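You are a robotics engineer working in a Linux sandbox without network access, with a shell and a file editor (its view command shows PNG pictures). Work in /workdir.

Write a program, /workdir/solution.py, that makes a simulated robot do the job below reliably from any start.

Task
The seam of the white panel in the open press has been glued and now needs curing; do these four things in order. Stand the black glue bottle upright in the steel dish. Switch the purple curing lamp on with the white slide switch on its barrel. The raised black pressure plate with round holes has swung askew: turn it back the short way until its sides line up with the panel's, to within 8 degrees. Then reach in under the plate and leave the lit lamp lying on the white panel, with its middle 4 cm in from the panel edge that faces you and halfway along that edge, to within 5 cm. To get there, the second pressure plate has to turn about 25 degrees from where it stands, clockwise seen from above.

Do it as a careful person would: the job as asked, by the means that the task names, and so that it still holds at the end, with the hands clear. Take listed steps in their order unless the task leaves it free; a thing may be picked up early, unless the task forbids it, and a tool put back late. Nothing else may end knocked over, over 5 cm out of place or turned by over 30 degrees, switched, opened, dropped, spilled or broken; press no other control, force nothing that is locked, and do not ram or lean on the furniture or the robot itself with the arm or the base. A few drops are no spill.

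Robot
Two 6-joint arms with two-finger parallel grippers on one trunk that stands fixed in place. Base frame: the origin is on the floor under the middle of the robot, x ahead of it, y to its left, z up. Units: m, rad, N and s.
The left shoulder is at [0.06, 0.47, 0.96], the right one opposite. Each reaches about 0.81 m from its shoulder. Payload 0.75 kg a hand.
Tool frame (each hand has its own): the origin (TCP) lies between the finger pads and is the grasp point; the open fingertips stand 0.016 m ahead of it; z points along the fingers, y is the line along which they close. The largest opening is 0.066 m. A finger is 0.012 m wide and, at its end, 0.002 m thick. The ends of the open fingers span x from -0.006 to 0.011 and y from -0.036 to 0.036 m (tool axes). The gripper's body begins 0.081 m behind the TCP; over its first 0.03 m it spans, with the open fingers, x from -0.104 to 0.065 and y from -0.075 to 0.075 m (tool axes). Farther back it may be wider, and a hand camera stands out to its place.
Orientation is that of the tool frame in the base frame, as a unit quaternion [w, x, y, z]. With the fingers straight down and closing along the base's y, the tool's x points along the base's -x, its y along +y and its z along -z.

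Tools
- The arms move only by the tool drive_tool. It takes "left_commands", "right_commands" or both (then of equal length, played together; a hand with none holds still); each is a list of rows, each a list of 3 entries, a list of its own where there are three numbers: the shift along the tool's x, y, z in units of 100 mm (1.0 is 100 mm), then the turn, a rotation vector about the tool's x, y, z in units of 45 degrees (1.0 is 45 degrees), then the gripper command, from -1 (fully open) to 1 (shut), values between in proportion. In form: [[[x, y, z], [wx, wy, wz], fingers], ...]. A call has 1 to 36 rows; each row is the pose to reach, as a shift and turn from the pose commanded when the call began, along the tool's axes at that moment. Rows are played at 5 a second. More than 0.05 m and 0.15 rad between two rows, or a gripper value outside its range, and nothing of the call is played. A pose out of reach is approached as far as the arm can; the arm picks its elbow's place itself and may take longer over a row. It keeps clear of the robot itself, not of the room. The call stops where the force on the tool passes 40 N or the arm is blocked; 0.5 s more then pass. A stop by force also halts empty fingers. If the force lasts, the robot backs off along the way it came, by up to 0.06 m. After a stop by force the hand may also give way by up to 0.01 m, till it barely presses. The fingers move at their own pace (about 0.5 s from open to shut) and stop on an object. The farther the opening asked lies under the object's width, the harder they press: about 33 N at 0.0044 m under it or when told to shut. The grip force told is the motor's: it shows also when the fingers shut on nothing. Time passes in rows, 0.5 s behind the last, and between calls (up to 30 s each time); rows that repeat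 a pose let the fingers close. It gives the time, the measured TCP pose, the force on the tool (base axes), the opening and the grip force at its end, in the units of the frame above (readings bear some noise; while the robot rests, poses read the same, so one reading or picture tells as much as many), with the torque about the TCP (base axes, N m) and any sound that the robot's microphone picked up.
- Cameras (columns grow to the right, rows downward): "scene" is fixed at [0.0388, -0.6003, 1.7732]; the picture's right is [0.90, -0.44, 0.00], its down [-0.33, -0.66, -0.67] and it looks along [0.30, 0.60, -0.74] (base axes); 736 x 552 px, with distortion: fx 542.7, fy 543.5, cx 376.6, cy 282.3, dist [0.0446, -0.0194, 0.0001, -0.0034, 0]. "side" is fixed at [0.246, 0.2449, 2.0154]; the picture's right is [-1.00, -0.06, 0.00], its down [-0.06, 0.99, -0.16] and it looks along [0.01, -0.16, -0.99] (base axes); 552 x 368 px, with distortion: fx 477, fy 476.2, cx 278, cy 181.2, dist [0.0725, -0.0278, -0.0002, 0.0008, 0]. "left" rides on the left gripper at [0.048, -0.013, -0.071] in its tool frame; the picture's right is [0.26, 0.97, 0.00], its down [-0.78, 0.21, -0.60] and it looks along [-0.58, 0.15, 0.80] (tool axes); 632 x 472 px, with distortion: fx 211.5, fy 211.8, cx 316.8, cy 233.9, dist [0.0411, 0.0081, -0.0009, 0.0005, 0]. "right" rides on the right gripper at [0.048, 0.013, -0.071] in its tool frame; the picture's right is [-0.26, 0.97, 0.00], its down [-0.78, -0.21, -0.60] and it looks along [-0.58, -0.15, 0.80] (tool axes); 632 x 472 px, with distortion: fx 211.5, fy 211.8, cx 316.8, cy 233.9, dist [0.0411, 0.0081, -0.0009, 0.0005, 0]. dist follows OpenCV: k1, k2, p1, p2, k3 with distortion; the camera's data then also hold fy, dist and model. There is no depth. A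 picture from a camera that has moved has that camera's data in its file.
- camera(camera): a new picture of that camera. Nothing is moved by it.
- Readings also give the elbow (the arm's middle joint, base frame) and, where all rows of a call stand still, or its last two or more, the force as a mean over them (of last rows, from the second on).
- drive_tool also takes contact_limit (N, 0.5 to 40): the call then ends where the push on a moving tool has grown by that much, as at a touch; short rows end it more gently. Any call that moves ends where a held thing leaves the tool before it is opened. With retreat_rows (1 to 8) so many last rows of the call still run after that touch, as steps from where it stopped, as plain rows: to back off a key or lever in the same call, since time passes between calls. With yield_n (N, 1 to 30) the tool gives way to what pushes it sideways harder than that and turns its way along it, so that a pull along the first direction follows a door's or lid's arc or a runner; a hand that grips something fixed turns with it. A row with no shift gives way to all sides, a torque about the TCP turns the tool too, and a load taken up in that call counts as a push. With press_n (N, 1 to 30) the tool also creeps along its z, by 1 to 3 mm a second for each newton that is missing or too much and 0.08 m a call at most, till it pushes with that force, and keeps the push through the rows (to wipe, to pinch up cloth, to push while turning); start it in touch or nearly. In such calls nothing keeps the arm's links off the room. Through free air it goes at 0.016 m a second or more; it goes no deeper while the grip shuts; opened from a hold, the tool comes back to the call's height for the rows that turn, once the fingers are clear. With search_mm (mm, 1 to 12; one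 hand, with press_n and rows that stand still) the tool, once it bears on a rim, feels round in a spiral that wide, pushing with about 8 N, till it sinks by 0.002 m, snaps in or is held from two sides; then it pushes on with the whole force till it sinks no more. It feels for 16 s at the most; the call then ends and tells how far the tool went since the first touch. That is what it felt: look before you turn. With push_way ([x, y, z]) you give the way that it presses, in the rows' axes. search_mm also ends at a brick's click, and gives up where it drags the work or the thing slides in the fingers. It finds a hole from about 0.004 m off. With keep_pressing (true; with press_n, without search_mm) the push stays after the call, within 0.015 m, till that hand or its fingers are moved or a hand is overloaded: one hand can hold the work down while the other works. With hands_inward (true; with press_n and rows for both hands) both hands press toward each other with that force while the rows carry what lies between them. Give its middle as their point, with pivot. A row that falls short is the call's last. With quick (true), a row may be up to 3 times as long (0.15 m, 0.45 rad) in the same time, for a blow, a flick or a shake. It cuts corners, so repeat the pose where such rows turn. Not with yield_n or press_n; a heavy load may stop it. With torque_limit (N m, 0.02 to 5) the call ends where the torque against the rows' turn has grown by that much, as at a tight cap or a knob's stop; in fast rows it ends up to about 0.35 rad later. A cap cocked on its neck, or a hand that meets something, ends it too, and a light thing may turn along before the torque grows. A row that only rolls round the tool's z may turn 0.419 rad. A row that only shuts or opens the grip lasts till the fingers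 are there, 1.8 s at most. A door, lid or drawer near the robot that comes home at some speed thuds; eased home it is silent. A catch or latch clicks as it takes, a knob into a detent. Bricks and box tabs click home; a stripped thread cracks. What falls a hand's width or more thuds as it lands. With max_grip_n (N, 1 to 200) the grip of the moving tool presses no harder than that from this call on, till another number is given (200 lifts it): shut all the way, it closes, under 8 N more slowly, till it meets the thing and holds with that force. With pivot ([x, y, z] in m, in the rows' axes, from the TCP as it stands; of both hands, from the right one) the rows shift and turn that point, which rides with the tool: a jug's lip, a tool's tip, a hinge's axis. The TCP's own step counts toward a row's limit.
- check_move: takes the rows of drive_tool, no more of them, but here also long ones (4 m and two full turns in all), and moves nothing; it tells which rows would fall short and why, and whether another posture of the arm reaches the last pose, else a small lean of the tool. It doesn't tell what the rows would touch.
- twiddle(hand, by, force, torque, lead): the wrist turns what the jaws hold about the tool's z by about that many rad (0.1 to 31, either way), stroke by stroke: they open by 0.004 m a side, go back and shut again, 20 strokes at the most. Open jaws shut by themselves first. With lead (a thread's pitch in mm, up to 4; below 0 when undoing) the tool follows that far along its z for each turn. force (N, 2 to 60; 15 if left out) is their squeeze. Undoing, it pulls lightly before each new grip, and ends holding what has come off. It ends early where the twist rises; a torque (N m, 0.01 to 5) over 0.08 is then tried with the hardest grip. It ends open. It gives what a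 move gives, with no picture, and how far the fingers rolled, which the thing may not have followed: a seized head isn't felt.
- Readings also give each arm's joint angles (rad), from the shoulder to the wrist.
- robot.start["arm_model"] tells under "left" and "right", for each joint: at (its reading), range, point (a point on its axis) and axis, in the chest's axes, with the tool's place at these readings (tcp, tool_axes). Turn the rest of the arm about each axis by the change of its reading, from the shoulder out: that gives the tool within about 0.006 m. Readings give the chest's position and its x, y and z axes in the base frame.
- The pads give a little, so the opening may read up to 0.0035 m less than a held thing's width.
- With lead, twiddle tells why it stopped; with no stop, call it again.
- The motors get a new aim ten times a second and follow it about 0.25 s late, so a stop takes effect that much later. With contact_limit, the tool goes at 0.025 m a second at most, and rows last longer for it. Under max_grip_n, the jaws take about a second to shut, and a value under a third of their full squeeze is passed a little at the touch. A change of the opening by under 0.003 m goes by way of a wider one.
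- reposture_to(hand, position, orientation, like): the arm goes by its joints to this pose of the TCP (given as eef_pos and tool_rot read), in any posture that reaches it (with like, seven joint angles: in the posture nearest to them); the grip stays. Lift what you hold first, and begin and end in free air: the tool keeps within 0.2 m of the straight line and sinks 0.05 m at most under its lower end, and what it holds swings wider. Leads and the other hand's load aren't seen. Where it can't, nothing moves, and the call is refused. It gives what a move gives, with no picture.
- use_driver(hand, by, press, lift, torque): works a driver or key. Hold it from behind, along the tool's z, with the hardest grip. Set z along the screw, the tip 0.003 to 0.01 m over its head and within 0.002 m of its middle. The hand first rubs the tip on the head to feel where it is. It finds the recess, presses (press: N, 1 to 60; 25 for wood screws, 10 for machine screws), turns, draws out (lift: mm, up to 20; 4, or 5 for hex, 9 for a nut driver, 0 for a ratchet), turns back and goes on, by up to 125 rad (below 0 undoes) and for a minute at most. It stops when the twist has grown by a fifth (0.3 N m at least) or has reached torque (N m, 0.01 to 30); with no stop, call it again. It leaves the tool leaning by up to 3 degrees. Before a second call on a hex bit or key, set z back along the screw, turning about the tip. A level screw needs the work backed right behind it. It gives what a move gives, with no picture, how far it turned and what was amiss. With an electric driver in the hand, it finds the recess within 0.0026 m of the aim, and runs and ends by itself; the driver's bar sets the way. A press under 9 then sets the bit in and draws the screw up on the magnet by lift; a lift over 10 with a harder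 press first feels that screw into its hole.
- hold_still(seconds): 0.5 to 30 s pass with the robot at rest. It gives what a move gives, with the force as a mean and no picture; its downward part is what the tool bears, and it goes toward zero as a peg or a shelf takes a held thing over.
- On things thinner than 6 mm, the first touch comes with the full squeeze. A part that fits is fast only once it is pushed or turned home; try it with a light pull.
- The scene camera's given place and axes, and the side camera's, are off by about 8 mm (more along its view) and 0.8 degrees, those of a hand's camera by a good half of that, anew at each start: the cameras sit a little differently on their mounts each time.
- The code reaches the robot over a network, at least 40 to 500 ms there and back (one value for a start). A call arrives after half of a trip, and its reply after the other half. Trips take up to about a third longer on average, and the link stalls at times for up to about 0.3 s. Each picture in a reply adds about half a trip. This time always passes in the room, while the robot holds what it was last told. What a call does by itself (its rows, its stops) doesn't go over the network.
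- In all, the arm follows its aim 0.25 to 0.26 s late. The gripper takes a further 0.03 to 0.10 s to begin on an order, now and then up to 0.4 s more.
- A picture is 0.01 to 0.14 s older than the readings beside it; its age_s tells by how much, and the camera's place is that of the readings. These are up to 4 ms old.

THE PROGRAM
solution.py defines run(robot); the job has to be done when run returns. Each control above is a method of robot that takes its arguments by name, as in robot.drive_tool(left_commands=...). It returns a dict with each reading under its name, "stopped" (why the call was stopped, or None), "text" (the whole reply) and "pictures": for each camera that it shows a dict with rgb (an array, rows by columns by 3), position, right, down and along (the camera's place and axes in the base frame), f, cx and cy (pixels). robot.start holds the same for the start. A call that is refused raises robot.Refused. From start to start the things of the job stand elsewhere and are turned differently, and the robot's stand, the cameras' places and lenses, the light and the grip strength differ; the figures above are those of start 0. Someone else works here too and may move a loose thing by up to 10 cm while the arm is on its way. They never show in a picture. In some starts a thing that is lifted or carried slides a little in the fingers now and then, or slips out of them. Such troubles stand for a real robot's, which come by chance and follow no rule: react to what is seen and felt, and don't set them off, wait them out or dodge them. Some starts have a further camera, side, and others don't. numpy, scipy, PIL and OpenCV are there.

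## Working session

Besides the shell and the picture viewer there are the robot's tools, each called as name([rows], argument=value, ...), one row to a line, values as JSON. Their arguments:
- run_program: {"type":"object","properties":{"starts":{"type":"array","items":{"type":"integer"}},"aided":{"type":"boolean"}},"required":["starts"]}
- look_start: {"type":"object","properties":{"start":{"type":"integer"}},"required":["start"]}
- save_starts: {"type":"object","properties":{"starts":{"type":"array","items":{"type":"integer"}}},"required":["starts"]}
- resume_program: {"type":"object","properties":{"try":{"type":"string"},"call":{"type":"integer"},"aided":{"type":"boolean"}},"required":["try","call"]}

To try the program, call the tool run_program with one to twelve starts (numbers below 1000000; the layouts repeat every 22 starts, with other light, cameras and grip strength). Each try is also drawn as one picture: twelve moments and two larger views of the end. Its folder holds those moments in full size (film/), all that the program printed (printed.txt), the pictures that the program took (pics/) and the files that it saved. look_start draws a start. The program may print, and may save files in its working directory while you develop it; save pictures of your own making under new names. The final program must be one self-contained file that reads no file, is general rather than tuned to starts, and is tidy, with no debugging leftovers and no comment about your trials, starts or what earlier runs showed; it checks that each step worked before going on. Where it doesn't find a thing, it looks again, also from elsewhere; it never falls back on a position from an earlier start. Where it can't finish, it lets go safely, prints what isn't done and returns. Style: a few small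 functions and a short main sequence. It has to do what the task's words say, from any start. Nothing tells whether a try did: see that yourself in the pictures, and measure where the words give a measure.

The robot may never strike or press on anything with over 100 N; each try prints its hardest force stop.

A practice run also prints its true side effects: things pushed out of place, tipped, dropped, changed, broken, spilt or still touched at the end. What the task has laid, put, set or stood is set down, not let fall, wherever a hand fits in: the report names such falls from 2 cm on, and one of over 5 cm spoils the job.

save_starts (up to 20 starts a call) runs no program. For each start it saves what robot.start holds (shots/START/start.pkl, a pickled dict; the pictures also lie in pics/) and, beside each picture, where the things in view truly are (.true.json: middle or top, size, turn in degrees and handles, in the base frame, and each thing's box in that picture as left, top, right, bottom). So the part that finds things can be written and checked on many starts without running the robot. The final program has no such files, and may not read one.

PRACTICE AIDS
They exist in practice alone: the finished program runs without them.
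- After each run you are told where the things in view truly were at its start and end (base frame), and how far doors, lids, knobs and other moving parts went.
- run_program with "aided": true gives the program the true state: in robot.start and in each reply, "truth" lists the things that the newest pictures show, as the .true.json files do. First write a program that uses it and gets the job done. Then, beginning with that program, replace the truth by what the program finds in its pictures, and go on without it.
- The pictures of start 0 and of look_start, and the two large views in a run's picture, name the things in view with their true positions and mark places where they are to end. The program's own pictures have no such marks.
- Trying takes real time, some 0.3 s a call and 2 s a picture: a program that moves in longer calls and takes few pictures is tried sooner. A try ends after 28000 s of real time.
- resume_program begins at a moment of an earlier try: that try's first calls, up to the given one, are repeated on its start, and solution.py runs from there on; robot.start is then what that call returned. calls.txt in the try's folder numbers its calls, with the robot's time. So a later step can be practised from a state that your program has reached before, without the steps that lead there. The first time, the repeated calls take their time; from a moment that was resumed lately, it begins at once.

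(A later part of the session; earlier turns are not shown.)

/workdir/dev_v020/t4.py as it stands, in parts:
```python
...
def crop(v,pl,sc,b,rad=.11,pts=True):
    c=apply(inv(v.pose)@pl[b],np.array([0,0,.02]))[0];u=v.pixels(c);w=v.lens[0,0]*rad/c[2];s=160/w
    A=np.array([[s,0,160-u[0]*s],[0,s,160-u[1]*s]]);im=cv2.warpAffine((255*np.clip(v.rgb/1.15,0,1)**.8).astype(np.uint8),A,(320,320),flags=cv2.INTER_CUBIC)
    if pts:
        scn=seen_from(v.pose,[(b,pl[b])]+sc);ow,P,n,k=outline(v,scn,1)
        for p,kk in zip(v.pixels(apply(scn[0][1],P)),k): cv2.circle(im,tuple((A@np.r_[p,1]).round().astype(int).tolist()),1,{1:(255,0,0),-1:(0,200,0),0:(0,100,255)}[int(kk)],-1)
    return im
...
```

run_program(starts=[102,103,104,105,106,107,108,109,110,111,112,113])

```text
start 102: the program ran to its end; ended at 334 s after 200 calls; force stops 0; side effects: none; picture: runs/031_start102/film.png
truly, at the start (base frame, m): glue bottle middle [0.324, 0.119, 0.861], turned -12.0 degrees; kitting dish middle [0.368, 0.303, 0.821], turned 156.0 degrees; curing lamp switch middle [0.339, -0.05, 0.83], slid to 0.0 (shut 0.0, open 0.008); second pressure plate middle [0.554, -0.007, 1.109], turned to 25.0 degrees (shut 0.0, open 360.0); curing lamp middle [0.345, -0.056, 0.813], turned 134.0 degrees; finished cover panel middle [0.554, -0.007, 0.981], turned 0.0 degrees; second full-turn button middle [0.582, 0.469, 1.223], slid to -0.0 (shut 0.0, open 0.004); second speed switch middle [0.59, 0.554, 1.227], turned to 90.0 degrees (shut 0.0, open 90.0); lid middle [0.324, 0.119, 0.918], turned -12.0 degrees
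truly, at the end (base frame, m): glue bottle middle [0.372, 0.303, 0.875], turned 23.0 degrees; kitting dish middle [0.368, 0.303, 0.821], turned 156.0 degrees; curing lamp switch middle [0.478, -0.006, 1.016], slid to 0.008 (shut 0.0, open 0.008); second pressure plate middle [0.554, -0.007, 1.109], turned to -2.5 degrees (shut 0.0, open 360.0); curing lamp middle [0.462, -0.006, 0.999], turned 1.0 degrees; finished cover panel middle [0.554, -0.007, 0.981], turned 0.0 degrees; lid middle [0.372, 0.303, 0.932], turned 23.0 degrees; second full-turn button middle [0.582, 0.469, 1.223], slid to -0.0 (shut 0.0, open 0.004); second speed switch middle [0.59, 0.554, 1.227], turned to 90.0 degrees (shut 0.0, open 90.0); second front lifting shoe middle [0.554, -0.147, 0.968], slid to -0.0 (shut 0.0, open 0.022); second back lifting shoe middle [0.554, 0.133, 0.968], slid to -0.0 (shut 0.0, open 0.022); second left lifting shoe middle [0.414, -0.007, 0.968], slid to -0.0 (shut 0.0, open 0.022)
truly, parts that move: curing lamp switch slides from 0 (shut) to 8 (open) mm: 0 at the start, 0 to 8 on the way, 8 at the end; second pressure plate turns from 0 (shut) to 360 (open) degrees: 25 at the start, -2.5 to 25 on the way, -2.5 at the end; second full-turn button slides from 0 (shut) to 4 (open) mm: -0 at the start, -0 to -0 on the way, -0 at the end; second speed switch turns from 0 (shut) to 90 (open) degrees: 90 at the start, 90 to 90 on the way, 90 at the end; second left lifting shoe slides from 0 (shut) to 22 (open) mm: -0 at the start, -0 to -0 on the way, -0 at the end; second back lifting shoe slides from 0 (shut) to 22 (open) mm: -0 at the start, -0 to -0 on the way, -0 at the end; second press ram slides from -8 (shut) to 110 (open) mm: 110 at the start, 110 to 110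 on the way, 110 at the end; second front lifting shoe slides from 0 (shut) to 22 (open) mm: -0 at the start, -0 to -0 on the way, -0 at the end

start 103: the program ran to its end; ended at 330 s after 224 calls; force stops 0; side effects: none; picture: runs/031_start103/film.png
truly, at the start (base frame, m): glue bottle middle [0.247, 0.172, 0.861], turned -144.0 degrees; kitting dish middle [0.416, 0.306, 0.821], turned 103.0 degrees; curing lamp switch middle [0.304, -0.088, 0.83], slid to 0.0 (shut 0.0, open 0.008); second pressure plate middle [0.504, -0.007, 1.109], turned to 25.0 degrees (shut 0.0, open 360.0); curing lamp middle [0.31, -0.093, 0.813], turned 140.0 degrees; finished cover panel middle [0.504, -0.007, 0.981], turned 0.0 degrees; second full-turn button middle [0.532, 0.469, 1.223], slid to -0.0 (shut 0.0, open 0.004); lid middle [0.247, 0.172, 0.918], turned -144.0 degrees; second front lifting shoe middle [0.504, -0.147, 0.968], slid to -0.0 (shut 0.0, open 0.022); second back lifting shoe middle [0.504, 0.133, 0.968], slid to -0.0 (shut 0.0, open 0.022)
truly, at the end (base frame, m): glue bottle middle [0.416, 0.303, 0.875], turned -98.0 degrees; kitting dish middle [0.416, 0.306, 0.821], turned 103.0 degrees; curing lamp switch middle [0.423, -0.006, 1.016], slid to 0.008 (shut 0.0, open 0.008); second pressure plate middle [0.504, -0.007, 1.109], turned to 0.5 degrees (shut 0.0, open 360.0); curing lamp middle [0.407, -0.006, 0.999], turned 0.0 degrees; finished cover panel middle [0.504, -0.007, 0.981], turned 0.0 degrees; lid middle [0.416, 0.303, 0.932], turned -98.0 degrees; second full-turn button middle [0.532, 0.469, 1.223], slid to -0.0 (shut 0.0, open 0.004); second front lifting shoe middle [0.504, -0.147, 0.968], slid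 to -0.0 (shut 0.0, open 0.022); second back lifting shoe middle [0.504, 0.133, 0.968], slid to -0.0 (shut 0.0, open 0.022); second left lifting shoe middle [0.364, -0.007, 0.968], slid to -0.0 (shut 0.0, open 0.022); second press ram middle [0.502, -0.007, 1.217], slid to 0.11 (shut -0.008, open 0.11)
truly, parts that move: curing lamp switch slides from 0 (shut) to 8 (open) mm: 0 at the start, 0 to 8 on the way, 8 at the end; second pressure plate turns from 0 (shut) to 360 (open) degrees: 25 at the start, 0.5 to 25 on the way, 0.5 at the end; second full-turn button slides from 0 (shut) to 4 (open) mm: -0 at the start, -0 to -0 on the way, -0 at the end; second front lifting shoe slides from 0 (shut) to 22 (open) mm: -0 at the start, -0 to -0 on the way, -0 at the end; second back lifting shoe slides from 0 (shut) to 22 (open) mm: -0 at the start, -0 to -0 on the way, -0 at the end; second left lifting shoe slides from 0 (shut) to 22 (open) mm: -0 at the start, -0 to -0 on the way, -0 at the end; second press ram slides from -8 (shut) to 110 (open) mm: 110 at the start, 110 to 110 on the way, 110 at the end; second turntable turns from 0 (shut) to 360 (open) degrees: 0 at the start, 0 to 0 on the way, -0 at the end

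start 104: the program ran to its end; ended at 332 s after 197 calls; force stops 0; side effects: none; picture: runs/031_start104/film.png
truly, at the start (base frame, m): glue bottle middle [0.377, 0.127, 0.861], turned -88.0 degrees; kitting dish middle [0.285, 0.254, 0.821], turned -85.0 degrees; curing lamp switch middle [0.388, -0.038, 0.83], slid to 0.0 (shut 0.0, open 0.008); second pressure plate middle [0.504, -0.007, 1.109], turned to 25.0 degrees (shut 0.0, open 360.0); curing lamp middle [0.386, -0.046, 0.813], turned 72.0 degrees; finished cover panel middle [0.504, -0.007, 0.981], turned 0.0 degrees; second front lifting shoe middle [0.504, -0.147, 0.968], slid to -0.0 (shut 0.0, open 0.022); lid middle [0.377, 0.127, 0.918], turned -88.0 degrees; second back lifting shoe middle [0.504, 0.133, 0.968], slid to -0.0 (shut 0.0, open 0.022)
truly, at the end (base frame, m): glue bottle middle [0.285, 0.251, 0.875], turned -41.0 degrees; kitting dish middle [0.285, 0.254, 0.821], turned -85.0 degrees; curing lamp switch middle [0.426, -0.006, 1.016], slid to 0.008 (shut 0.0, open 0.008); second pressure plate middle [0.504, -0.007, 1.109], turned to 0.8 degrees (shut 0.0, open 360.0); curing lamp middle [0.41, -0.006, 0.999], turned -1.0 degrees; finished cover panel middle [0.504, -0.007, 0.981], turned 0.0 degrees; lid middle [0.285, 0.251, 0.932], turned -41.0 degrees; second front lifting shoe middle [0.504, -0.147, 0.968], slid to -0.0 (shut 0.0, open 0.022); second back lifting shoe middle [0.504, 0.133, 0.968], slid to -0.0 (shut 0.0, open 0.022); second left lifting shoe middle [0.364, -0.007, 0.968], slid to -0.0 (shut 0.0, open 0.022); second press ram middle [0.502, -0.007, 1.217], slid to 0.11 (shut -0.008, open 0.11)
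truly, parts that move: curing lamp switch slides from 0 (shut) to 8 (open) mm: 0 at the start, 0 to 8 on the way, 8 at the end; second pressure plate turns from 0 (shut) to 360 (open) degrees: 25 at the start, 0.8 to 25 on the way, 0.8 at the end; second front lifting shoe slides from 0 (shut) to 22 (open) mm: -0 at the start, -0 to -0 on the way, -0 at the end; second back lifting shoe slides from 0 (shut) to 22 (open) mm: -0 at the start, -0 to -0 on the way, -0 at the end; second left lifting shoe slides from 0 (shut) to 22 (open) mm: -0 at the start, -0 to -0 on the way, -0 at the end; second press ram slides from -8 (shut) to 110 (open) mm: 110 at the start, 110 to 110 on the way, 110 at the end; second turntable turns from 0 (shut) to 360 (open) degrees: 0 at the start, 0 to 0 on the way, -0 at the end

start 105: the program ran to its end; ended at 338 s after 202 calls; force stops 0; side effects: none; picture: runs/031_start105/film.png
truly, at the start (base frame, m): glue bottle middle [0.247, 0.145, 0.861], turned 122.0 degrees; kitting dish middle [0.306, 0.296, 0.821], turned 167.0 degrees; curing lamp switch middle [0.311, -0.018, 0.83], slid to 0.0 (shut 0.0, open 0.008); second pressure plate middle [0.504, -0.007, 1.109], turned to 25.0 degrees (shut 0.0, open 360.0); curing lamp middle [0.316, -0.025, 0.813], turned 125.0 degrees; finished cover panel middle [0.504, -0.007, 0.981], turned 0.0 degrees; lid middle [0.247, 0.145, 0.918], turned 122.0 degrees; second front lifting shoe middle [0.504, -0.147, 0.968], slid to -0.0 (shut 0.0, open 0.022); second back lifting shoe middle [0.504, 0.133, 0.968], slid to -0.0 (shut 0.0, open 0.022)
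truly, at the end (base frame, m): glue bottle middle [0.311, 0.298, 0.875], turned 159.0 degrees; kitting dish middle [0.306, 0.296, 0.821], turned 167.0 degrees; curing lamp switch middle [0.428, -0.004, 1.016], slid to 0.008 (shut 0.0, open 0.008); second pressure plate middle [0.504, -0.007, 1.109], turned to 1.6 degrees (shut 0.0, open 360.0); curing lamp middle [0.412, -0.004, 0.999], turned 1.0 degrees; finished cover panel middle [0.504, -0.007, 0.981], turned 0.0 degrees; lid middle [0.311, 0.298, 0.932], turned 159.0 degrees; second front lifting shoe middle [0.504, -0.147, 0.968], slid to -0.0 (shut 0.0, open 0.022); second back lifting shoe middle [0.504, 0.133, 0.968], slid to -0.0 (shut 0.0, open 0.022); second left lifting shoe middle [0.364, -0.007, 0.968], slid to -0.0 (shut 0.0, open 0.022); second press ram middle [0.502, -0.007, 1.217], slid to 0.11 (shut -0.008, open 0.11)
truly, parts that move: curing lamp switch slides from 0 (shut) to 8 (open) mm: 0 at the start, 0 to 8 on the way, 8 at the end; second pressure plate turns from 0 (shut) to 360 (open) degrees: 25 at the start, 1.6 to 25 on the way, 1.6 at the end; second front lifting shoe slides from 0 (shut) to 22 (open) mm: -0 at the start, -0 to -0 on the way, -0 at the end; second back lifting shoe slides from 0 (shut) to 22 (open) mm: -0 at the start, -0 to -0 on the way, -0 at the end; second left lifting shoe slides from 0 (shut) to 22 (open) mm: -0 at the start, -0 to -0 on the way, -0 at the end; second press ram slides from -8 (shut) to 110 (open) mm: 110 at the start, 110 to 110 on the way, 110 at the end; second turntable turns from 0 (shut) to 360 (open) degrees: 0 at the start, 0 to 0 on the way, -0 at the end

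start 106: the program ran to its end; ended at 330 s after 170 calls; force stops 0; side effects: none; picture: runs/031_start106/film.png
truly, at the start (base frame, m): glue bottle middle [0.392, 0.061, 0.861], turned 104.0 degrees; kitting dish middle [0.304, 0.269, 0.821], turned 116.0 degrees; curing lamp switch middle [0.32, -0.148, 0.83], slid to 0.0 (shut 0.0, open 0.008); second pressure plate middle [0.504, -0.007, 1.109], turned to 25.0 degrees (shut 0.0, open 360.0); curing lamp middle [0.317, -0.141, 0.813], turned -68.0 degrees; finished cover panel middle [0.504, -0.007, 0.981], turned 0.0 degrees; second full-turn button middle [0.532, 0.469, 1.223], slid to -0.0 (shut 0.0, open 0.004); second speed switch middle [0.54, 0.554, 1.227], turned to 90.0 degrees (shut 0.0, open 90.0); second zero button middle [0.532, 0.639, 1.223], slid to -0.0 (shut 0.0, open 0.004); second front lifting shoe middle [0.504, -0.147, 0.968], slid to -0.0 (shut 0.0, open 0.022); second back lifting shoe middle [0.504, 0.133, 0.968], slid to -0.0 (shut 0.0, open 0.022)
truly, at the end (base frame, m): glue bottle middle [0.311, 0.269, 0.875], turned 152.0 degrees; kitting dish middle [0.304, 0.269, 0.821], turned 116.0 degrees; curing lamp switch middle [0.429, -0.007, 1.016], slid to 0.008 (shut 0.0, open 0.008); second pressure plate middle [0.504, -0.007, 1.109], turned to 0.9 degrees (shut 0.0, open 360.0); curing lamp middle [0.413, -0.007, 0.999], turned 0.0 degrees; finished cover panel middle [0.504, -0.007, 0.981], turned 0.0 degrees; second full-turn button middle [0.532, 0.469, 1.223], slid to -0.0 (shut 0.0, open 0.004); second speed switch middle [0.54, 0.554, 1.227], turned to 90.0 degrees (shut 0.0, open 90.0); second front lifting shoe middle [0.504, -0.147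, 0.968], slid to -0.0 (shut 0.0, open 0.022); second back lifting shoe middle [0.504, 0.133, 0.968], slid to -0.0 (shut 0.0, open 0.022); second zero button middle [0.532, 0.639, 1.223], slid to -0.0 (shut 0.0, open 0.004); second left lifting shoe middle [0.364, -0.007, 0.968], slid to -0.0 (shut 0.0, open 0.022); second press ram middle [0.502, -0.007, 1.217], slid to 0.11 (shut -0.008, open 0.11)
truly, parts that move: curing lamp switch slides from 0 (shut) to 8 (open) mm: 0 at the start, 0 to 8 on the way, 8 at the end; second pressure plate turns from 0 (shut) to 360 (open) degrees: 25 at the start, 0.9 to 25 on the way, 0.9 at the end; second full-turn button slides from 0 (shut) to 4 (open) mm: -0 at the start, -0 to -0 on the way, -0 at the end; second speed switch turns from 0 (shut) to 90 (open) degrees: 90 at the start, 90 to 90 on the way, 90 at the end; second zero button slides from 0 (shut) to 4 (open) mm: -0 at the start, -0 to -0 on the way, -0 at the end; second front lifting shoe slides from 0 (shut) to 22 (open) mm: -0 at the start, -0 to -0 on the way, -0 at the end; second back lifting shoe slides from 0 (shut) to 22 (open) mm: -0 at the start, -0 to -0 on the way, -0 at the end; second left lifting shoe slides from 0 (shut) to 22 (open) mm: -0 at the start, -0 to -0 on the way, -0 at the end

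start 107: the program ran to its end; ended at 329 s after 183 calls; force stops 0; side effects: none; picture: runs/031_start107/film.png
truly, at the start (base frame, m): glue bottle middle [0.346, -0.088, 0.861], turned -106.0 degrees; kitting dish middle [0.392, 0.221, 0.821], turned -57.0 degrees; curing lamp switch middle [0.384, -0.168, 0.83], slid to 0.0 (shut 0.0, open 0.008); second pressure plate middle [0.604, -0.107, 1.109], turned to 25.0 degrees (shut 0.0, open 360.0); curing lamp middle [0.376, -0.169, 0.813], turned 11.0 degrees; finished cover panel middle [0.604, -0.107, 0.981], turned 0.0 degrees; second full-turn button middle [0.632, 0.369, 1.223], slid to -0.0 (shut 0.0, open 0.004); second left lifting shoe middle [0.464, -0.107, 0.968], slid to -0.0 (shut 0.0, open 0.022)
truly, at the end (base frame, m): glue bottle middle [0.395, 0.216, 0.875], turned -46.0 degrees; kitting dish middle [0.392, 0.221, 0.821], turned -57.0 degrees; curing lamp switch middle [0.523, -0.106, 1.016], slid to 0.008 (shut 0.0, open 0.008); second pressure plate middle [0.604, -0.107, 1.109], turned to 1.3 degrees (shut 0.0, open 360.0); curing lamp middle [0.507, -0.106, 0.999], turned 1.0 degrees; finished cover panel middle [0.604, -0.107, 0.981], turned 0.0 degrees; lid middle [0.395, 0.216, 0.932], turned -46.0 degrees; second full-turn button middle [0.632, 0.369, 1.223], slid to -0.0 (shut 0.0, open 0.004); second left lifting shoe middle [0.464, -0.107, 0.968], slid to -0.0 (shut 0.0, open 0.022); second front lifting shoe middle [0.604, -0.247, 0.968], slid to -0.0 (shut 0.0, open 0.022); second press ram middle [0.602, -0.107, 1.217], slid to 0.11 (shut -0.008, open 0.11)
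truly, parts that move: curing lamp switch slides from 0 (shut) to 8 (open) mm: 0 at the start, 0 to 8 on the way, 8 at the end; second pressure plate turns from 0 (shut) to 360 (open) degrees: 25 at the start, 1.3 to 25 on the way, 1.3 at the end; second full-turn button slides from 0 (shut) to 4 (open) mm: -0 at the start, -0 to -0 on the way, -0 at the end; second left lifting shoe slides from 0 (shut) to 22 (open) mm: -0 at the start, -0 to -0 on the way, -0 at the end; second press ram slides from -8 (shut) to 110 (open) mm: 110 at the start, 110 to 110 on the way, 110 at the end; second front lifting shoe slides from 0 (shut) to 22 (open) mm: -0 at the start, -0 to -0 on the way, -0 at the end; second back lifting shoe slides from 0 (shut) to 22 (open) mm: -0 at the start, -0 to -0 on the way, -0 at the end; second turntable turns from 0 (shut) to 360 (open) degrees: 0 at the start, 0 to 0 on the way, -0 at the end
Setback: the thing has slipped from its grip.

start 108: the program ran to its end; ended at 293 s after 181 calls; force stops 0; side effects: none; picture: runs/031_start108/film.png
truly, at the start (base frame, m): glue bottle middle [0.425, 0.029, 0.861], turned 38.0 degrees; kitting dish middle [0.456, 0.178, 0.821], turned 90.0 degrees; curing lamp switch middle [0.285, -0.088, 0.83], slid to 0.0 (shut 0.0, open 0.008); second pressure plate middle [0.504, -0.107, 1.109], turned to 25.0 degrees (shut 0.0, open 360.0); curing lamp middle [0.29, -0.081, 0.813], turned -122.0 degrees; finished cover panel middle [0.504, -0.107, 0.981], turned 0.0 degrees; second zero button middle [0.532, 0.539, 1.223], slid to -0.0 (shut 0.0, open 0.004); second speed switch middle [0.54, 0.454, 1.227], turned to 90.0 degrees (shut 0.0, open 90.0); second full-turn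 button middle [0.532, 0.369, 1.223], slid to -0.0 (shut 0.0, open 0.004); second front lifting shoe middle [0.504, -0.247, 0.968], slid to -0.0 (shut 0.0, open 0.022); second left lifting shoe middle [0.364, -0.107, 0.968], slid to -0.0 (shut 0.0, open 0.022); second press ram middle [0.502, -0.107, 1.217], slid to 0.11 (shut -0.008, open 0.11)
truly, at the end (base frame, m): glue bottle middle [0.464, 0.18, 0.875], turned 50.0 degrees; kitting dish middle [0.456, 0.178, 0.821], turned 90.0 degrees; curing lamp switch middle [0.423, -0.106, 1.016], slid to 0.008 (shut 0.0, open 0.008); second pressure plate middle [0.504, -0.107, 1.109], turned to 1.4 degrees (shut 0.0, open 360.0); curing lamp middle [0.407, -0.106, 0.999], turned -1.0 degrees; finished cover panel middle [0.504, -0.107, 0.981], turned 0.0 degrees; second full-turn button middle [0.532, 0.369, 1.223], slid to -0.0 (shut 0.0, open 0.004); second speed switch middle [0.54, 0.454, 1.227], turned to 90.0 degrees (shut 0.0, open 90.0); second front lifting shoe middle [0.504, -0.247, 0.968], slid to -0.0 (shut 0.0, open 0.022); second left lifting shoe middle [0.364, -0.107, 0.968], slid to -0.0 (shut 0.0, open 0.022); second zero button middle [0.532, 0.539, 1.223], slid to -0.0 (shut 0.0, open 0.004); second press ram middle [0.502, -0.107, 1.217], slid to 0.11 (shut -0.008, open 0.11); lid middle [0.464, 0.18, 0.932], turned 50.0 degrees; second turntable middle [0.504, -0.107, 0.944], turned to -0.0 degrees (shut 0.0, open 360.0); second back lifting shoe middle [0.504, 0.033, 0.968], slid to -0.0 (shut 0.0, open 0.022)
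truly, parts that move: curing lamp switch slides from 0 (shut) to 8 (open) mm: 0 at the start, 0 to 8 on the way, 8 at the end; second pressure plate turns from 0 (shut) to 360 (open) degrees: 25 at the start, 0.1 to 25 on the way, 1.4 at the end; second zero button slides from 0 (shut) to 4 (open) mm: -0 at the start, -0 to -0 on the way, -0 at the end; second speed switch turns from 0 (shut) to 90 (open) degrees: 90 at the start, 90 to 90 on the way, 90 at the end; second full-turn button slides from 0 (shut) to 4 (open) mm: -0 at the start, -0 to -0 on the way, -0 at the end; second front lifting shoe slides from 0 (shut) to 22 (open) mm: -0 at the start, -0 to -0 on the way, -0 at the end; second left lifting shoe slides from 0 (shut) to 22 (open) mm: -0 at the start, -0 to -0 on the way, -0 at the end; second press ram slides from -8 (shut) to 110 (open) mm: 110 at the start, 110 to 110 on the way, 110 at the end

start 109: the program ran to its end; ended at 382 s after 211 calls; force stops 0; side effects: none; picture: runs/031_start109/film.png
truly, at the start (base frame, m): glue bottle middle [0.321, 0.053, 0.861], turned -37.0 degrees; kitting dish middle [0.347, 0.292, 0.821], turned 43.0 degrees; curing lamp switch middle [0.295, -0.15, 0.83], slid to 0.0 (shut 0.0, open 0.008); second pressure plate middle [0.504, -0.007, 1.109], turned to 25.0 degrees (shut 0.0, open 360.0); curing lamp middle [0.288, -0.147, 0.813], turned -29.0 degrees; finished cover panel middle [0.504, -0.007, 0.981], turned 0.0 degrees; second front lifting shoe middle [0.504, -0.147, 0.968], slid to -0.0 (shut 0.0, open 0.022); second back lifting shoe middle [0.504, 0.133, 0.968], slid to -0.0 (shut 0.0, open 0.022)
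truly, at the end (base frame, m): glue bottle middle [0.348, 0.3, 0.875], turned 12.0 degrees; kitting dish middle [0.347, 0.292, 0.821], turned 43.0 degrees; curing lamp switch middle [0.422, -0.005, 1.016], slid to 0.008 (shut 0.0, open 0.008); second pressure plate middle [0.504, -0.007, 1.109], turned to 1.1 degrees (shut 0.0, open 360.0); curing lamp middle [0.406, -0.005, 0.999], turned 0.0 degrees; finished cover panel middle [0.504, -0.007, 0.981], turned 0.0 degrees; lid middle [0.348, 0.3, 0.932], turned 12.0 degrees; second front lifting shoe middle [0.504, -0.147, 0.968], slid to -0.0 (shut 0.0, open 0.022); second back lifting shoe middle [0.504, 0.133, 0.968], slid to -0.0 (shut 0.0, open 0.022); second left lifting shoe middle [0.364, -0.007, 0.968], slid to -0.0 (shut 0.0, open 0.022); second press ram middle [0.502, -0.007, 1.217], slid to 0.11 (shut -0.008, open 0.11)
truly, parts that move: curing lamp switch slides from 0 (shut) to 8 (open) mm: 0 at the start, 0 to 8 on the way, 8 at the end; second pressure plate turns from 0 (shut) to 360 (open) degrees: 25 at the start, 1.1 to 25 on the way, 1.1 at the end; second front lifting shoe slides from 0 (shut) to 22 (open) mm: -0 at the start, -0 to -0 on the way, -0 at the end; second back lifting shoe slides from 0 (shut) to 22 (open) mm: -0 at the start, -0 to -0 on the way, -0 at the end; second left lifting shoe slides from 0 (shut) to 22 (open) mm: -0 at the start, -0 to -0 on the way, -0 at the end; second press ram slides from -8 (shut) to 110 (open) mm: 110 at the start, 110 to 110 on the way, 110 at the end; second turntable turns from 0 (shut) to 360 (open) degrees: 0 at the start, 0 to 0 on the way, 0 at the end

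start 110: the program ran to its end; ended at 336 s after 193 calls; force stops 0; side effects: none; picture: runs/031_start110/film.png
truly, at the start (base frame, m): glue bottle middle [0.302, 0.158, 0.861], turned -55.0 degrees; kitting dish middle [0.42, 0.308, 0.821], turned 135.0 degrees; curing lamp switch middle [0.314, -0.14, 0.83], slid to 0.0 (shut 0.0, open 0.008); second pressure plate middle [0.504, -0.007, 1.109], turned to 25.0 degrees (shut 0.0, open 360.0); curing lamp middle [0.322, -0.14, 0.813], turned 178.0 degrees; finished cover panel middle [0.504, -0.007, 0.981], turned 0.0 degrees; lid middle [0.302, 0.158, 0.918], turned -55.0 degrees; second front lifting shoe middle [0.504, -0.147, 0.968], slid to -0.0 (shut 0.0, open 0.022); second back lifting shoe middle [0.504, 0.133, 0.968], slid to -0.0 (shut 0.0, open 0.022)
truly, at the end (base frame, m): glue bottle middle [0.422, 0.302, 0.875], turned -31.0 degrees; kitting dish middle [0.42, 0.308, 0.821], turned 135.0 degrees; curing lamp switch middle [0.421, -0.006, 1.016], slid to 0.008 (shut 0.0, open 0.008); second pressure plate middle [0.504, -0.007, 1.109], turned to -1.3 degrees (shut 0.0, open 360.0); curing lamp middle [0.405, -0.006, 0.999], turned 0.0 degrees; finished cover panel middle [0.504, -0.007, 0.981], turned 0.0 degrees; lid middle [0.422, 0.302, 0.932], turned -31.0 degrees; second front lifting shoe middle [0.504, -0.147, 0.968], slid to -0.0 (shut 0.0, open 0.022); second back lifting shoe middle [0.504, 0.133, 0.968], slid to -0.0 (shut 0.0, open 0.022); second left lifting shoe middle [0.364, -0.007, 0.968], slid to -0.0 (shut 0.0, open 0.022); second press ram middle [0.502, -0.007, 1.217], slid to 0.11 (shut -0.008, open 0.11)
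truly, parts that move: curing lamp switch slides from 0 (shut) to 8 (open) mm: 0 at the start, 0 to 8 on the way, 8 at the end; second pressure plate turns from 0 (shut) to 360 (open) degrees: 25 at the start, -1.3 to 25 on the way, -1.3 at the end; second front lifting shoe slides from 0 (shut) to 22 (open) mm: -0 at the start, -0 to -0 on the way, -0 at the end; second back lifting shoe slides from 0 (shut) to 22 (open) mm: -0 at the start, -0 to -0 on the way, -0 at the end; second left lifting shoe slides from 0 (shut) to 22 (open) mm: -0 at the start, -0 to -0 on the way, -0 at the end; second press ram slides from -8 (shut) to 110 (open) mm: 110 at the start, 110 to 110 on the way, 110 at the end; second turntable turns from 0 (shut) to 360 (open) degrees: 0 at the start, 0 to 0 on the way, 0 at the end
Setback: the thing is not in front of the hand.

start 111: the program ran to its end; ended at 382 s after 188 calls; force stops 0; side effects: none; picture: runs/031_start111/film.png
truly, at the start (base frame, m): glue bottle middle [0.364, 0.063, 0.861], turned 65.0 degrees; kitting dish middle [0.39, 0.359, 0.821], turned 79.0 degrees; curing lamp switch middle [0.351, -0.093, 0.83], slid to 0.0 (shut 0.0, open 0.008); second pressure plate middle [0.504, -0.007, 1.109], turned to 25.0 degrees (shut 0.0, open 360.0); curing lamp middle [0.345, -0.087, 0.813], turned -48.0 degrees; finished cover panel middle [0.504, -0.007, 0.981], turned 0.0 degrees; second front lifting shoe middle [0.504, -0.147, 0.968], slid to -0.0 (shut 0.0, open 0.022); second back lifting shoe middle [0.504, 0.133, 0.968], slid to -0.0 (shut 0.0, open 0.022)
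truly, at the end (base frame, m): glue bottle middle [0.393, 0.359, 0.875], turned 123.0 degrees; kitting dish middle [0.39, 0.359, 0.821], turned 79.0 degrees; curing lamp switch middle [0.422, -0.006, 1.016], slid to 0.008 (shut 0.0, open 0.008); second pressure plate middle [0.504, -0.007, 1.109], turned to -0.4 degrees (shut 0.0, open 360.0); curing lamp middle [0.407, -0.006, 0.999], turned 1.0 degrees; finished cover panel middle [0.504, -0.007, 0.981], turned 0.0 degrees; second front lifting shoe middle [0.504, -0.147, 0.968], slid to -0.0 (shut 0.0, open 0.022); second back lifting shoe middle [0.504, 0.133, 0.968], slid to -0.0 (shut 0.0, open 0.022); second left lifting shoe middle [0.364, -0.007, 0.968], slid to -0.0 (shut 0.0, open 0.022); second press ram middle [0.502, -0.007, 1.217], slid to 0.11 (shut -0.008, open 0.11)
truly, parts that move: curing lamp switch slides from 0 (shut) to 8 (open) mm: 0 at the start, 0 to 8 on the way, 8 at the end; second pressure plate turns from 0 (shut) to 360 (open) degrees: 25 at the start, -0.4 to 25 on the way, -0.4 at the end; second front lifting shoe slides from 0 (shut) to 22 (open) mm: -0 at the start, -0 to -0 on the way, -0 at the end; second back lifting shoe slides from 0 (shut) to 22 (open) mm: -0 at the start, -0 to -0 on the way, -0 at the end; second left lifting shoe slides from 0 (shut) to 22 (open) mm: -0 at the start, -0 to -0 on the way, -0 at the end; second press ram slides from -8 (shut) to 110 (open) mm: 110 at the start, 110 to 110 on the way, 110 at the end; second turntable turns from 0 (shut) to 360 (open) degrees: 0 at the start, 0 to 0 on the way, 0 at the end; second right lifting shoe slides from 0 (shut) to 22 (open) mm: -0 at the start, -0 to -0 on the way, -0 at the end

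start 112: the program ran to its end; ended at 359 s after 164 calls; force stops 0; side effects: none; picture: runs/031_start112/film.png
truly, at the start (base frame, m): glue bottle middle [0.383, 0.091, 0.861], turned 29.0 degrees; kitting dish middle [0.36, 0.246, 0.821], turned 152.0 degrees; curing lamp switch middle [0.307, -0.053, 0.83], slid to 0.0 (shut 0.0, open 0.008); second pressure plate middle [0.504, -0.057, 1.109], turned to 25.0 degrees (shut 0.0, open 360.0); curing lamp middle [0.304, -0.046, 0.813], turned -67.0 degrees; finished cover panel middle [0.504, -0.057, 0.981], turned 0.0 degrees; lid middle [0.383, 0.091, 0.918], turned 29.0 degrees; second back lifting shoe middle [0.504, 0.083, 0.968], slid to -0.0 (shut 0.0, open 0.022)
truly, at the end (base frame, m): glue bottle middle [0.36, 0.238, 0.875], turned 57.0 degrees; kitting dish middle [0.36, 0.246, 0.821], turned 152.0 degrees; curing lamp switch middle [0.423, -0.059, 1.016], slid to 0.008 (shut 0.0, open 0.008); second pressure plate middle [0.504, -0.057, 1.109], turned to 1.1 degrees (shut 0.0, open 360.0); curing lamp middle [0.407, -0.059, 0.999], turned 0.0 degrees; finished cover panel middle [0.504, -0.057, 0.981], turned 0.0 degrees; lid middle [0.36, 0.238, 0.932], turned 57.0 degrees; second front lifting shoe middle [0.504, -0.197, 0.968], slid to -0.0 (shut 0.0, open 0.022); second left lifting shoe middle [0.364, -0.057, 0.968], slid to -0.0 (shut 0.0, open 0.022); second press ram middle [0.502, -0.057, 1.217], slid to 0.11 (shut -0.008, open 0.11); second back lifting shoe middle [0.504, 0.083, 0.968], slid to -0.0 (shut 0.0, open 0.022); second turntable middle [0.504, -0.057, 0.944], turned to 0.0 degrees (shut 0.0, open 360.0)
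truly, parts that move: curing lamp switch slides from 0 (shut) to 8 (open) mm: 0 at the start, 0 to 8 on the way, 8 at the end; second pressure plate turns from 0 (shut) to 360 (open) degrees: 25 at the start, 1.1 to 25 on the way, 1.1 at the end; second back lifting shoe slides from 0 (shut) to 22 (open) mm: -0 at the start, -0 to -0 on the way, -0 at the end; second left lifting shoe slides from 0 (shut) to 22 (open) mm: -0 at the start, -0 to -0 on the way, -0 at the end; second press ram slides from -8 (shut) to 110 (open) mm: 110 at the start, 110 to 110 on the way, 110 at the end; second turntable turns from 0 (shut) to 360 (open) degrees: 0 at the start, 0 to 0 on the way, 0 at the end; second front lifting shoe slides from 0 (shut) to 22 (open) mm: -0 at the start, -0 to -0 on the way, -0 at the end; second right lifting shoe slides from 0 (shut) to 22 (open) mm: -0 at the start, -0 to -0 on the way, -0 at the end

start 113: the program ran to its end; ended at 352 s after 194 calls; force stops 0; side effects: none; picture: runs/031_start113/film.png
truly, at the start (base frame, m): glue bottle middle [0.41, 0.144, 0.861], turned 155.0 degrees; kitting dish middle [0.375, 0.326, 0.821], turned 54.0 degrees; curing lamp switch middle [0.363, 0.049, 0.83], slid to 0.0 (shut 0.0, open 0.008); second pressure plate middle [0.554, 0.043, 1.109], turned to 25.0 degrees (shut 0.0, open 360.0); curing lamp middle [0.371, 0.051, 0.813], turned -166.0 degrees; finished cover panel middle [0.554, 0.043, 0.981], turned 0.0 degrees; second full-turn button middle [0.582, 0.519, 1.223], slid to -0.0 (shut 0.0, open 0.004); second speed switch middle [0.59, 0.604, 1.227], turned to 90.0 degrees (shut 0.0, open 90.0); second zero button middle [0.582, 0.689, 1.223], slid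 to -0.0 (shut 0.0, open 0.004); lid middle [0.41, 0.144, 0.918], turned 155.0 degrees; second back lifting shoe middle [0.554, 0.183, 0.968], slid to -0.0 (shut 0.0, open 0.022)
truly, at the end (base frame, m): glue bottle middle [0.375, 0.323, 0.875], turned -169.0 degrees; kitting dish middle [0.375, 0.326, 0.821], turned 54.0 degrees; curing lamp switch middle [0.471, 0.044, 1.016], slid to 0.008 (shut 0.0, open 0.008); second pressure plate middle [0.554, 0.043, 1.109], turned to 1.5 degrees (shut 0.0, open 360.0); curing lamp middle [0.455, 0.043, 0.999], turned 1.0 degrees; finished cover panel middle [0.554, 0.043, 0.981], turned 0.0 degrees; lid middle [0.375, 0.323, 0.932], turned -169.0 degrees; second full-turn button middle [0.582, 0.519, 1.223], slid to -0.0 (shut 0.0, open 0.004); second back lifting shoe middle [0.554, 0.183, 0.968], slid to -0.0 (shut 0.0, open 0.022); second left lifting shoe middle [0.414, 0.043, 0.968], slid to -0.0 (shut 0.0, open 0.022); second speed switch middle [0.59, 0.604, 1.227], turned to 90.0 degrees (shut 0.0, open 90.0); second front lifting shoe middle [0.554, -0.097, 0.968], slid to -0.0 (shut 0.0, open 0.022); second press ram middle [0.552, 0.043, 1.217], slid to 0.11 (shut -0.008, open 0.11)
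truly, parts that move: curing lamp switch slides from 0 (shut) to 8 (open) mm: 0 at the start, 0 to 8 on the way, 8 at the end; second pressure plate turns from 0 (shut) to 360 (open) degrees: 25 at the start, 1.5 to 25 on the way, 1.5 at the end; second full-turn button slides from 0 (shut) to 4 (open) mm: -0 at the start, -0 to -0 on the way, -0 at the end; second speed switch turns from 0 (shut) to 90 (open) degrees: 90 at the start, 90 to 90 on the way, 90 at the end; second zero button slides from 0 (shut) to 4 (open) mm: -0 at the start, -0 to -0 on the way, -0 at the end; second back lifting shoe slides from 0 (shut) to 22 (open) mm: -0 at the start, -0 to -0 on the way, -0 at the end; second left lifting shoe slides from 0 (shut) to 22 (open) mm: -0 at the start, -0 to -0 on the way, -0 at the end; second press ram slides from -8 (shut) to 110 (open) mm: 110 at the start, 110 to 110 on the way, 110 at the end
Setback: the thing has been moved.
```

```bash
cd /workdir && cmp solution.py final_031.py && ls runs/031_start108 runs/031_start108/film && head -5 runs/031_start108/calls.txt | cut -c1-250; python - <<'E'
from PIL import Image,ImageDraw
W=Image.new('RGB',(4*400,3*300))
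for k,n in enumerate(range(102,114)):
    im=Image.open(f'/workdir/runs/031_start{n}/film.png').convert('RGB')
    c=im.crop((53,600,587,1000)).resize((400,300));ImageDraw.Draw(c).text((4,4),str(n),fill=(255,0,0))
    W.paste(c,(400*(k%4),300*(k//4)))
W.save('/workdir/ends031.png')
E
for n in 107 110 113; do echo == $n; cat runs/031_start$n/printed.txt; grep -niE "stop|left the|thud" runs/031_start$n/calls.txt | cut -c1-200 | head; done
```

```text
runs/031_start108:
calls.txt
film
film.png
pics
printed.txt
solution.py

runs/031_start108/film:
00_0s.png
01_15s.png
02_36s.png
03_57s.png
04_77s.png
05_95s.png
06_120s.png
07_145s.png
08_173s.png
09_208s.png
10_251s.png
11_293s.png
1 0.3 s camera
2 0.4 s camera
3 8.1 s drive_tool
4 8.2 s camera
5 11.9 s drive_tool
== 107
Setback: the thing has slipped from its grip.
== 110
Setback: the thing is not in front of the hand.
== 113
Setback: the thing has been moved.
```

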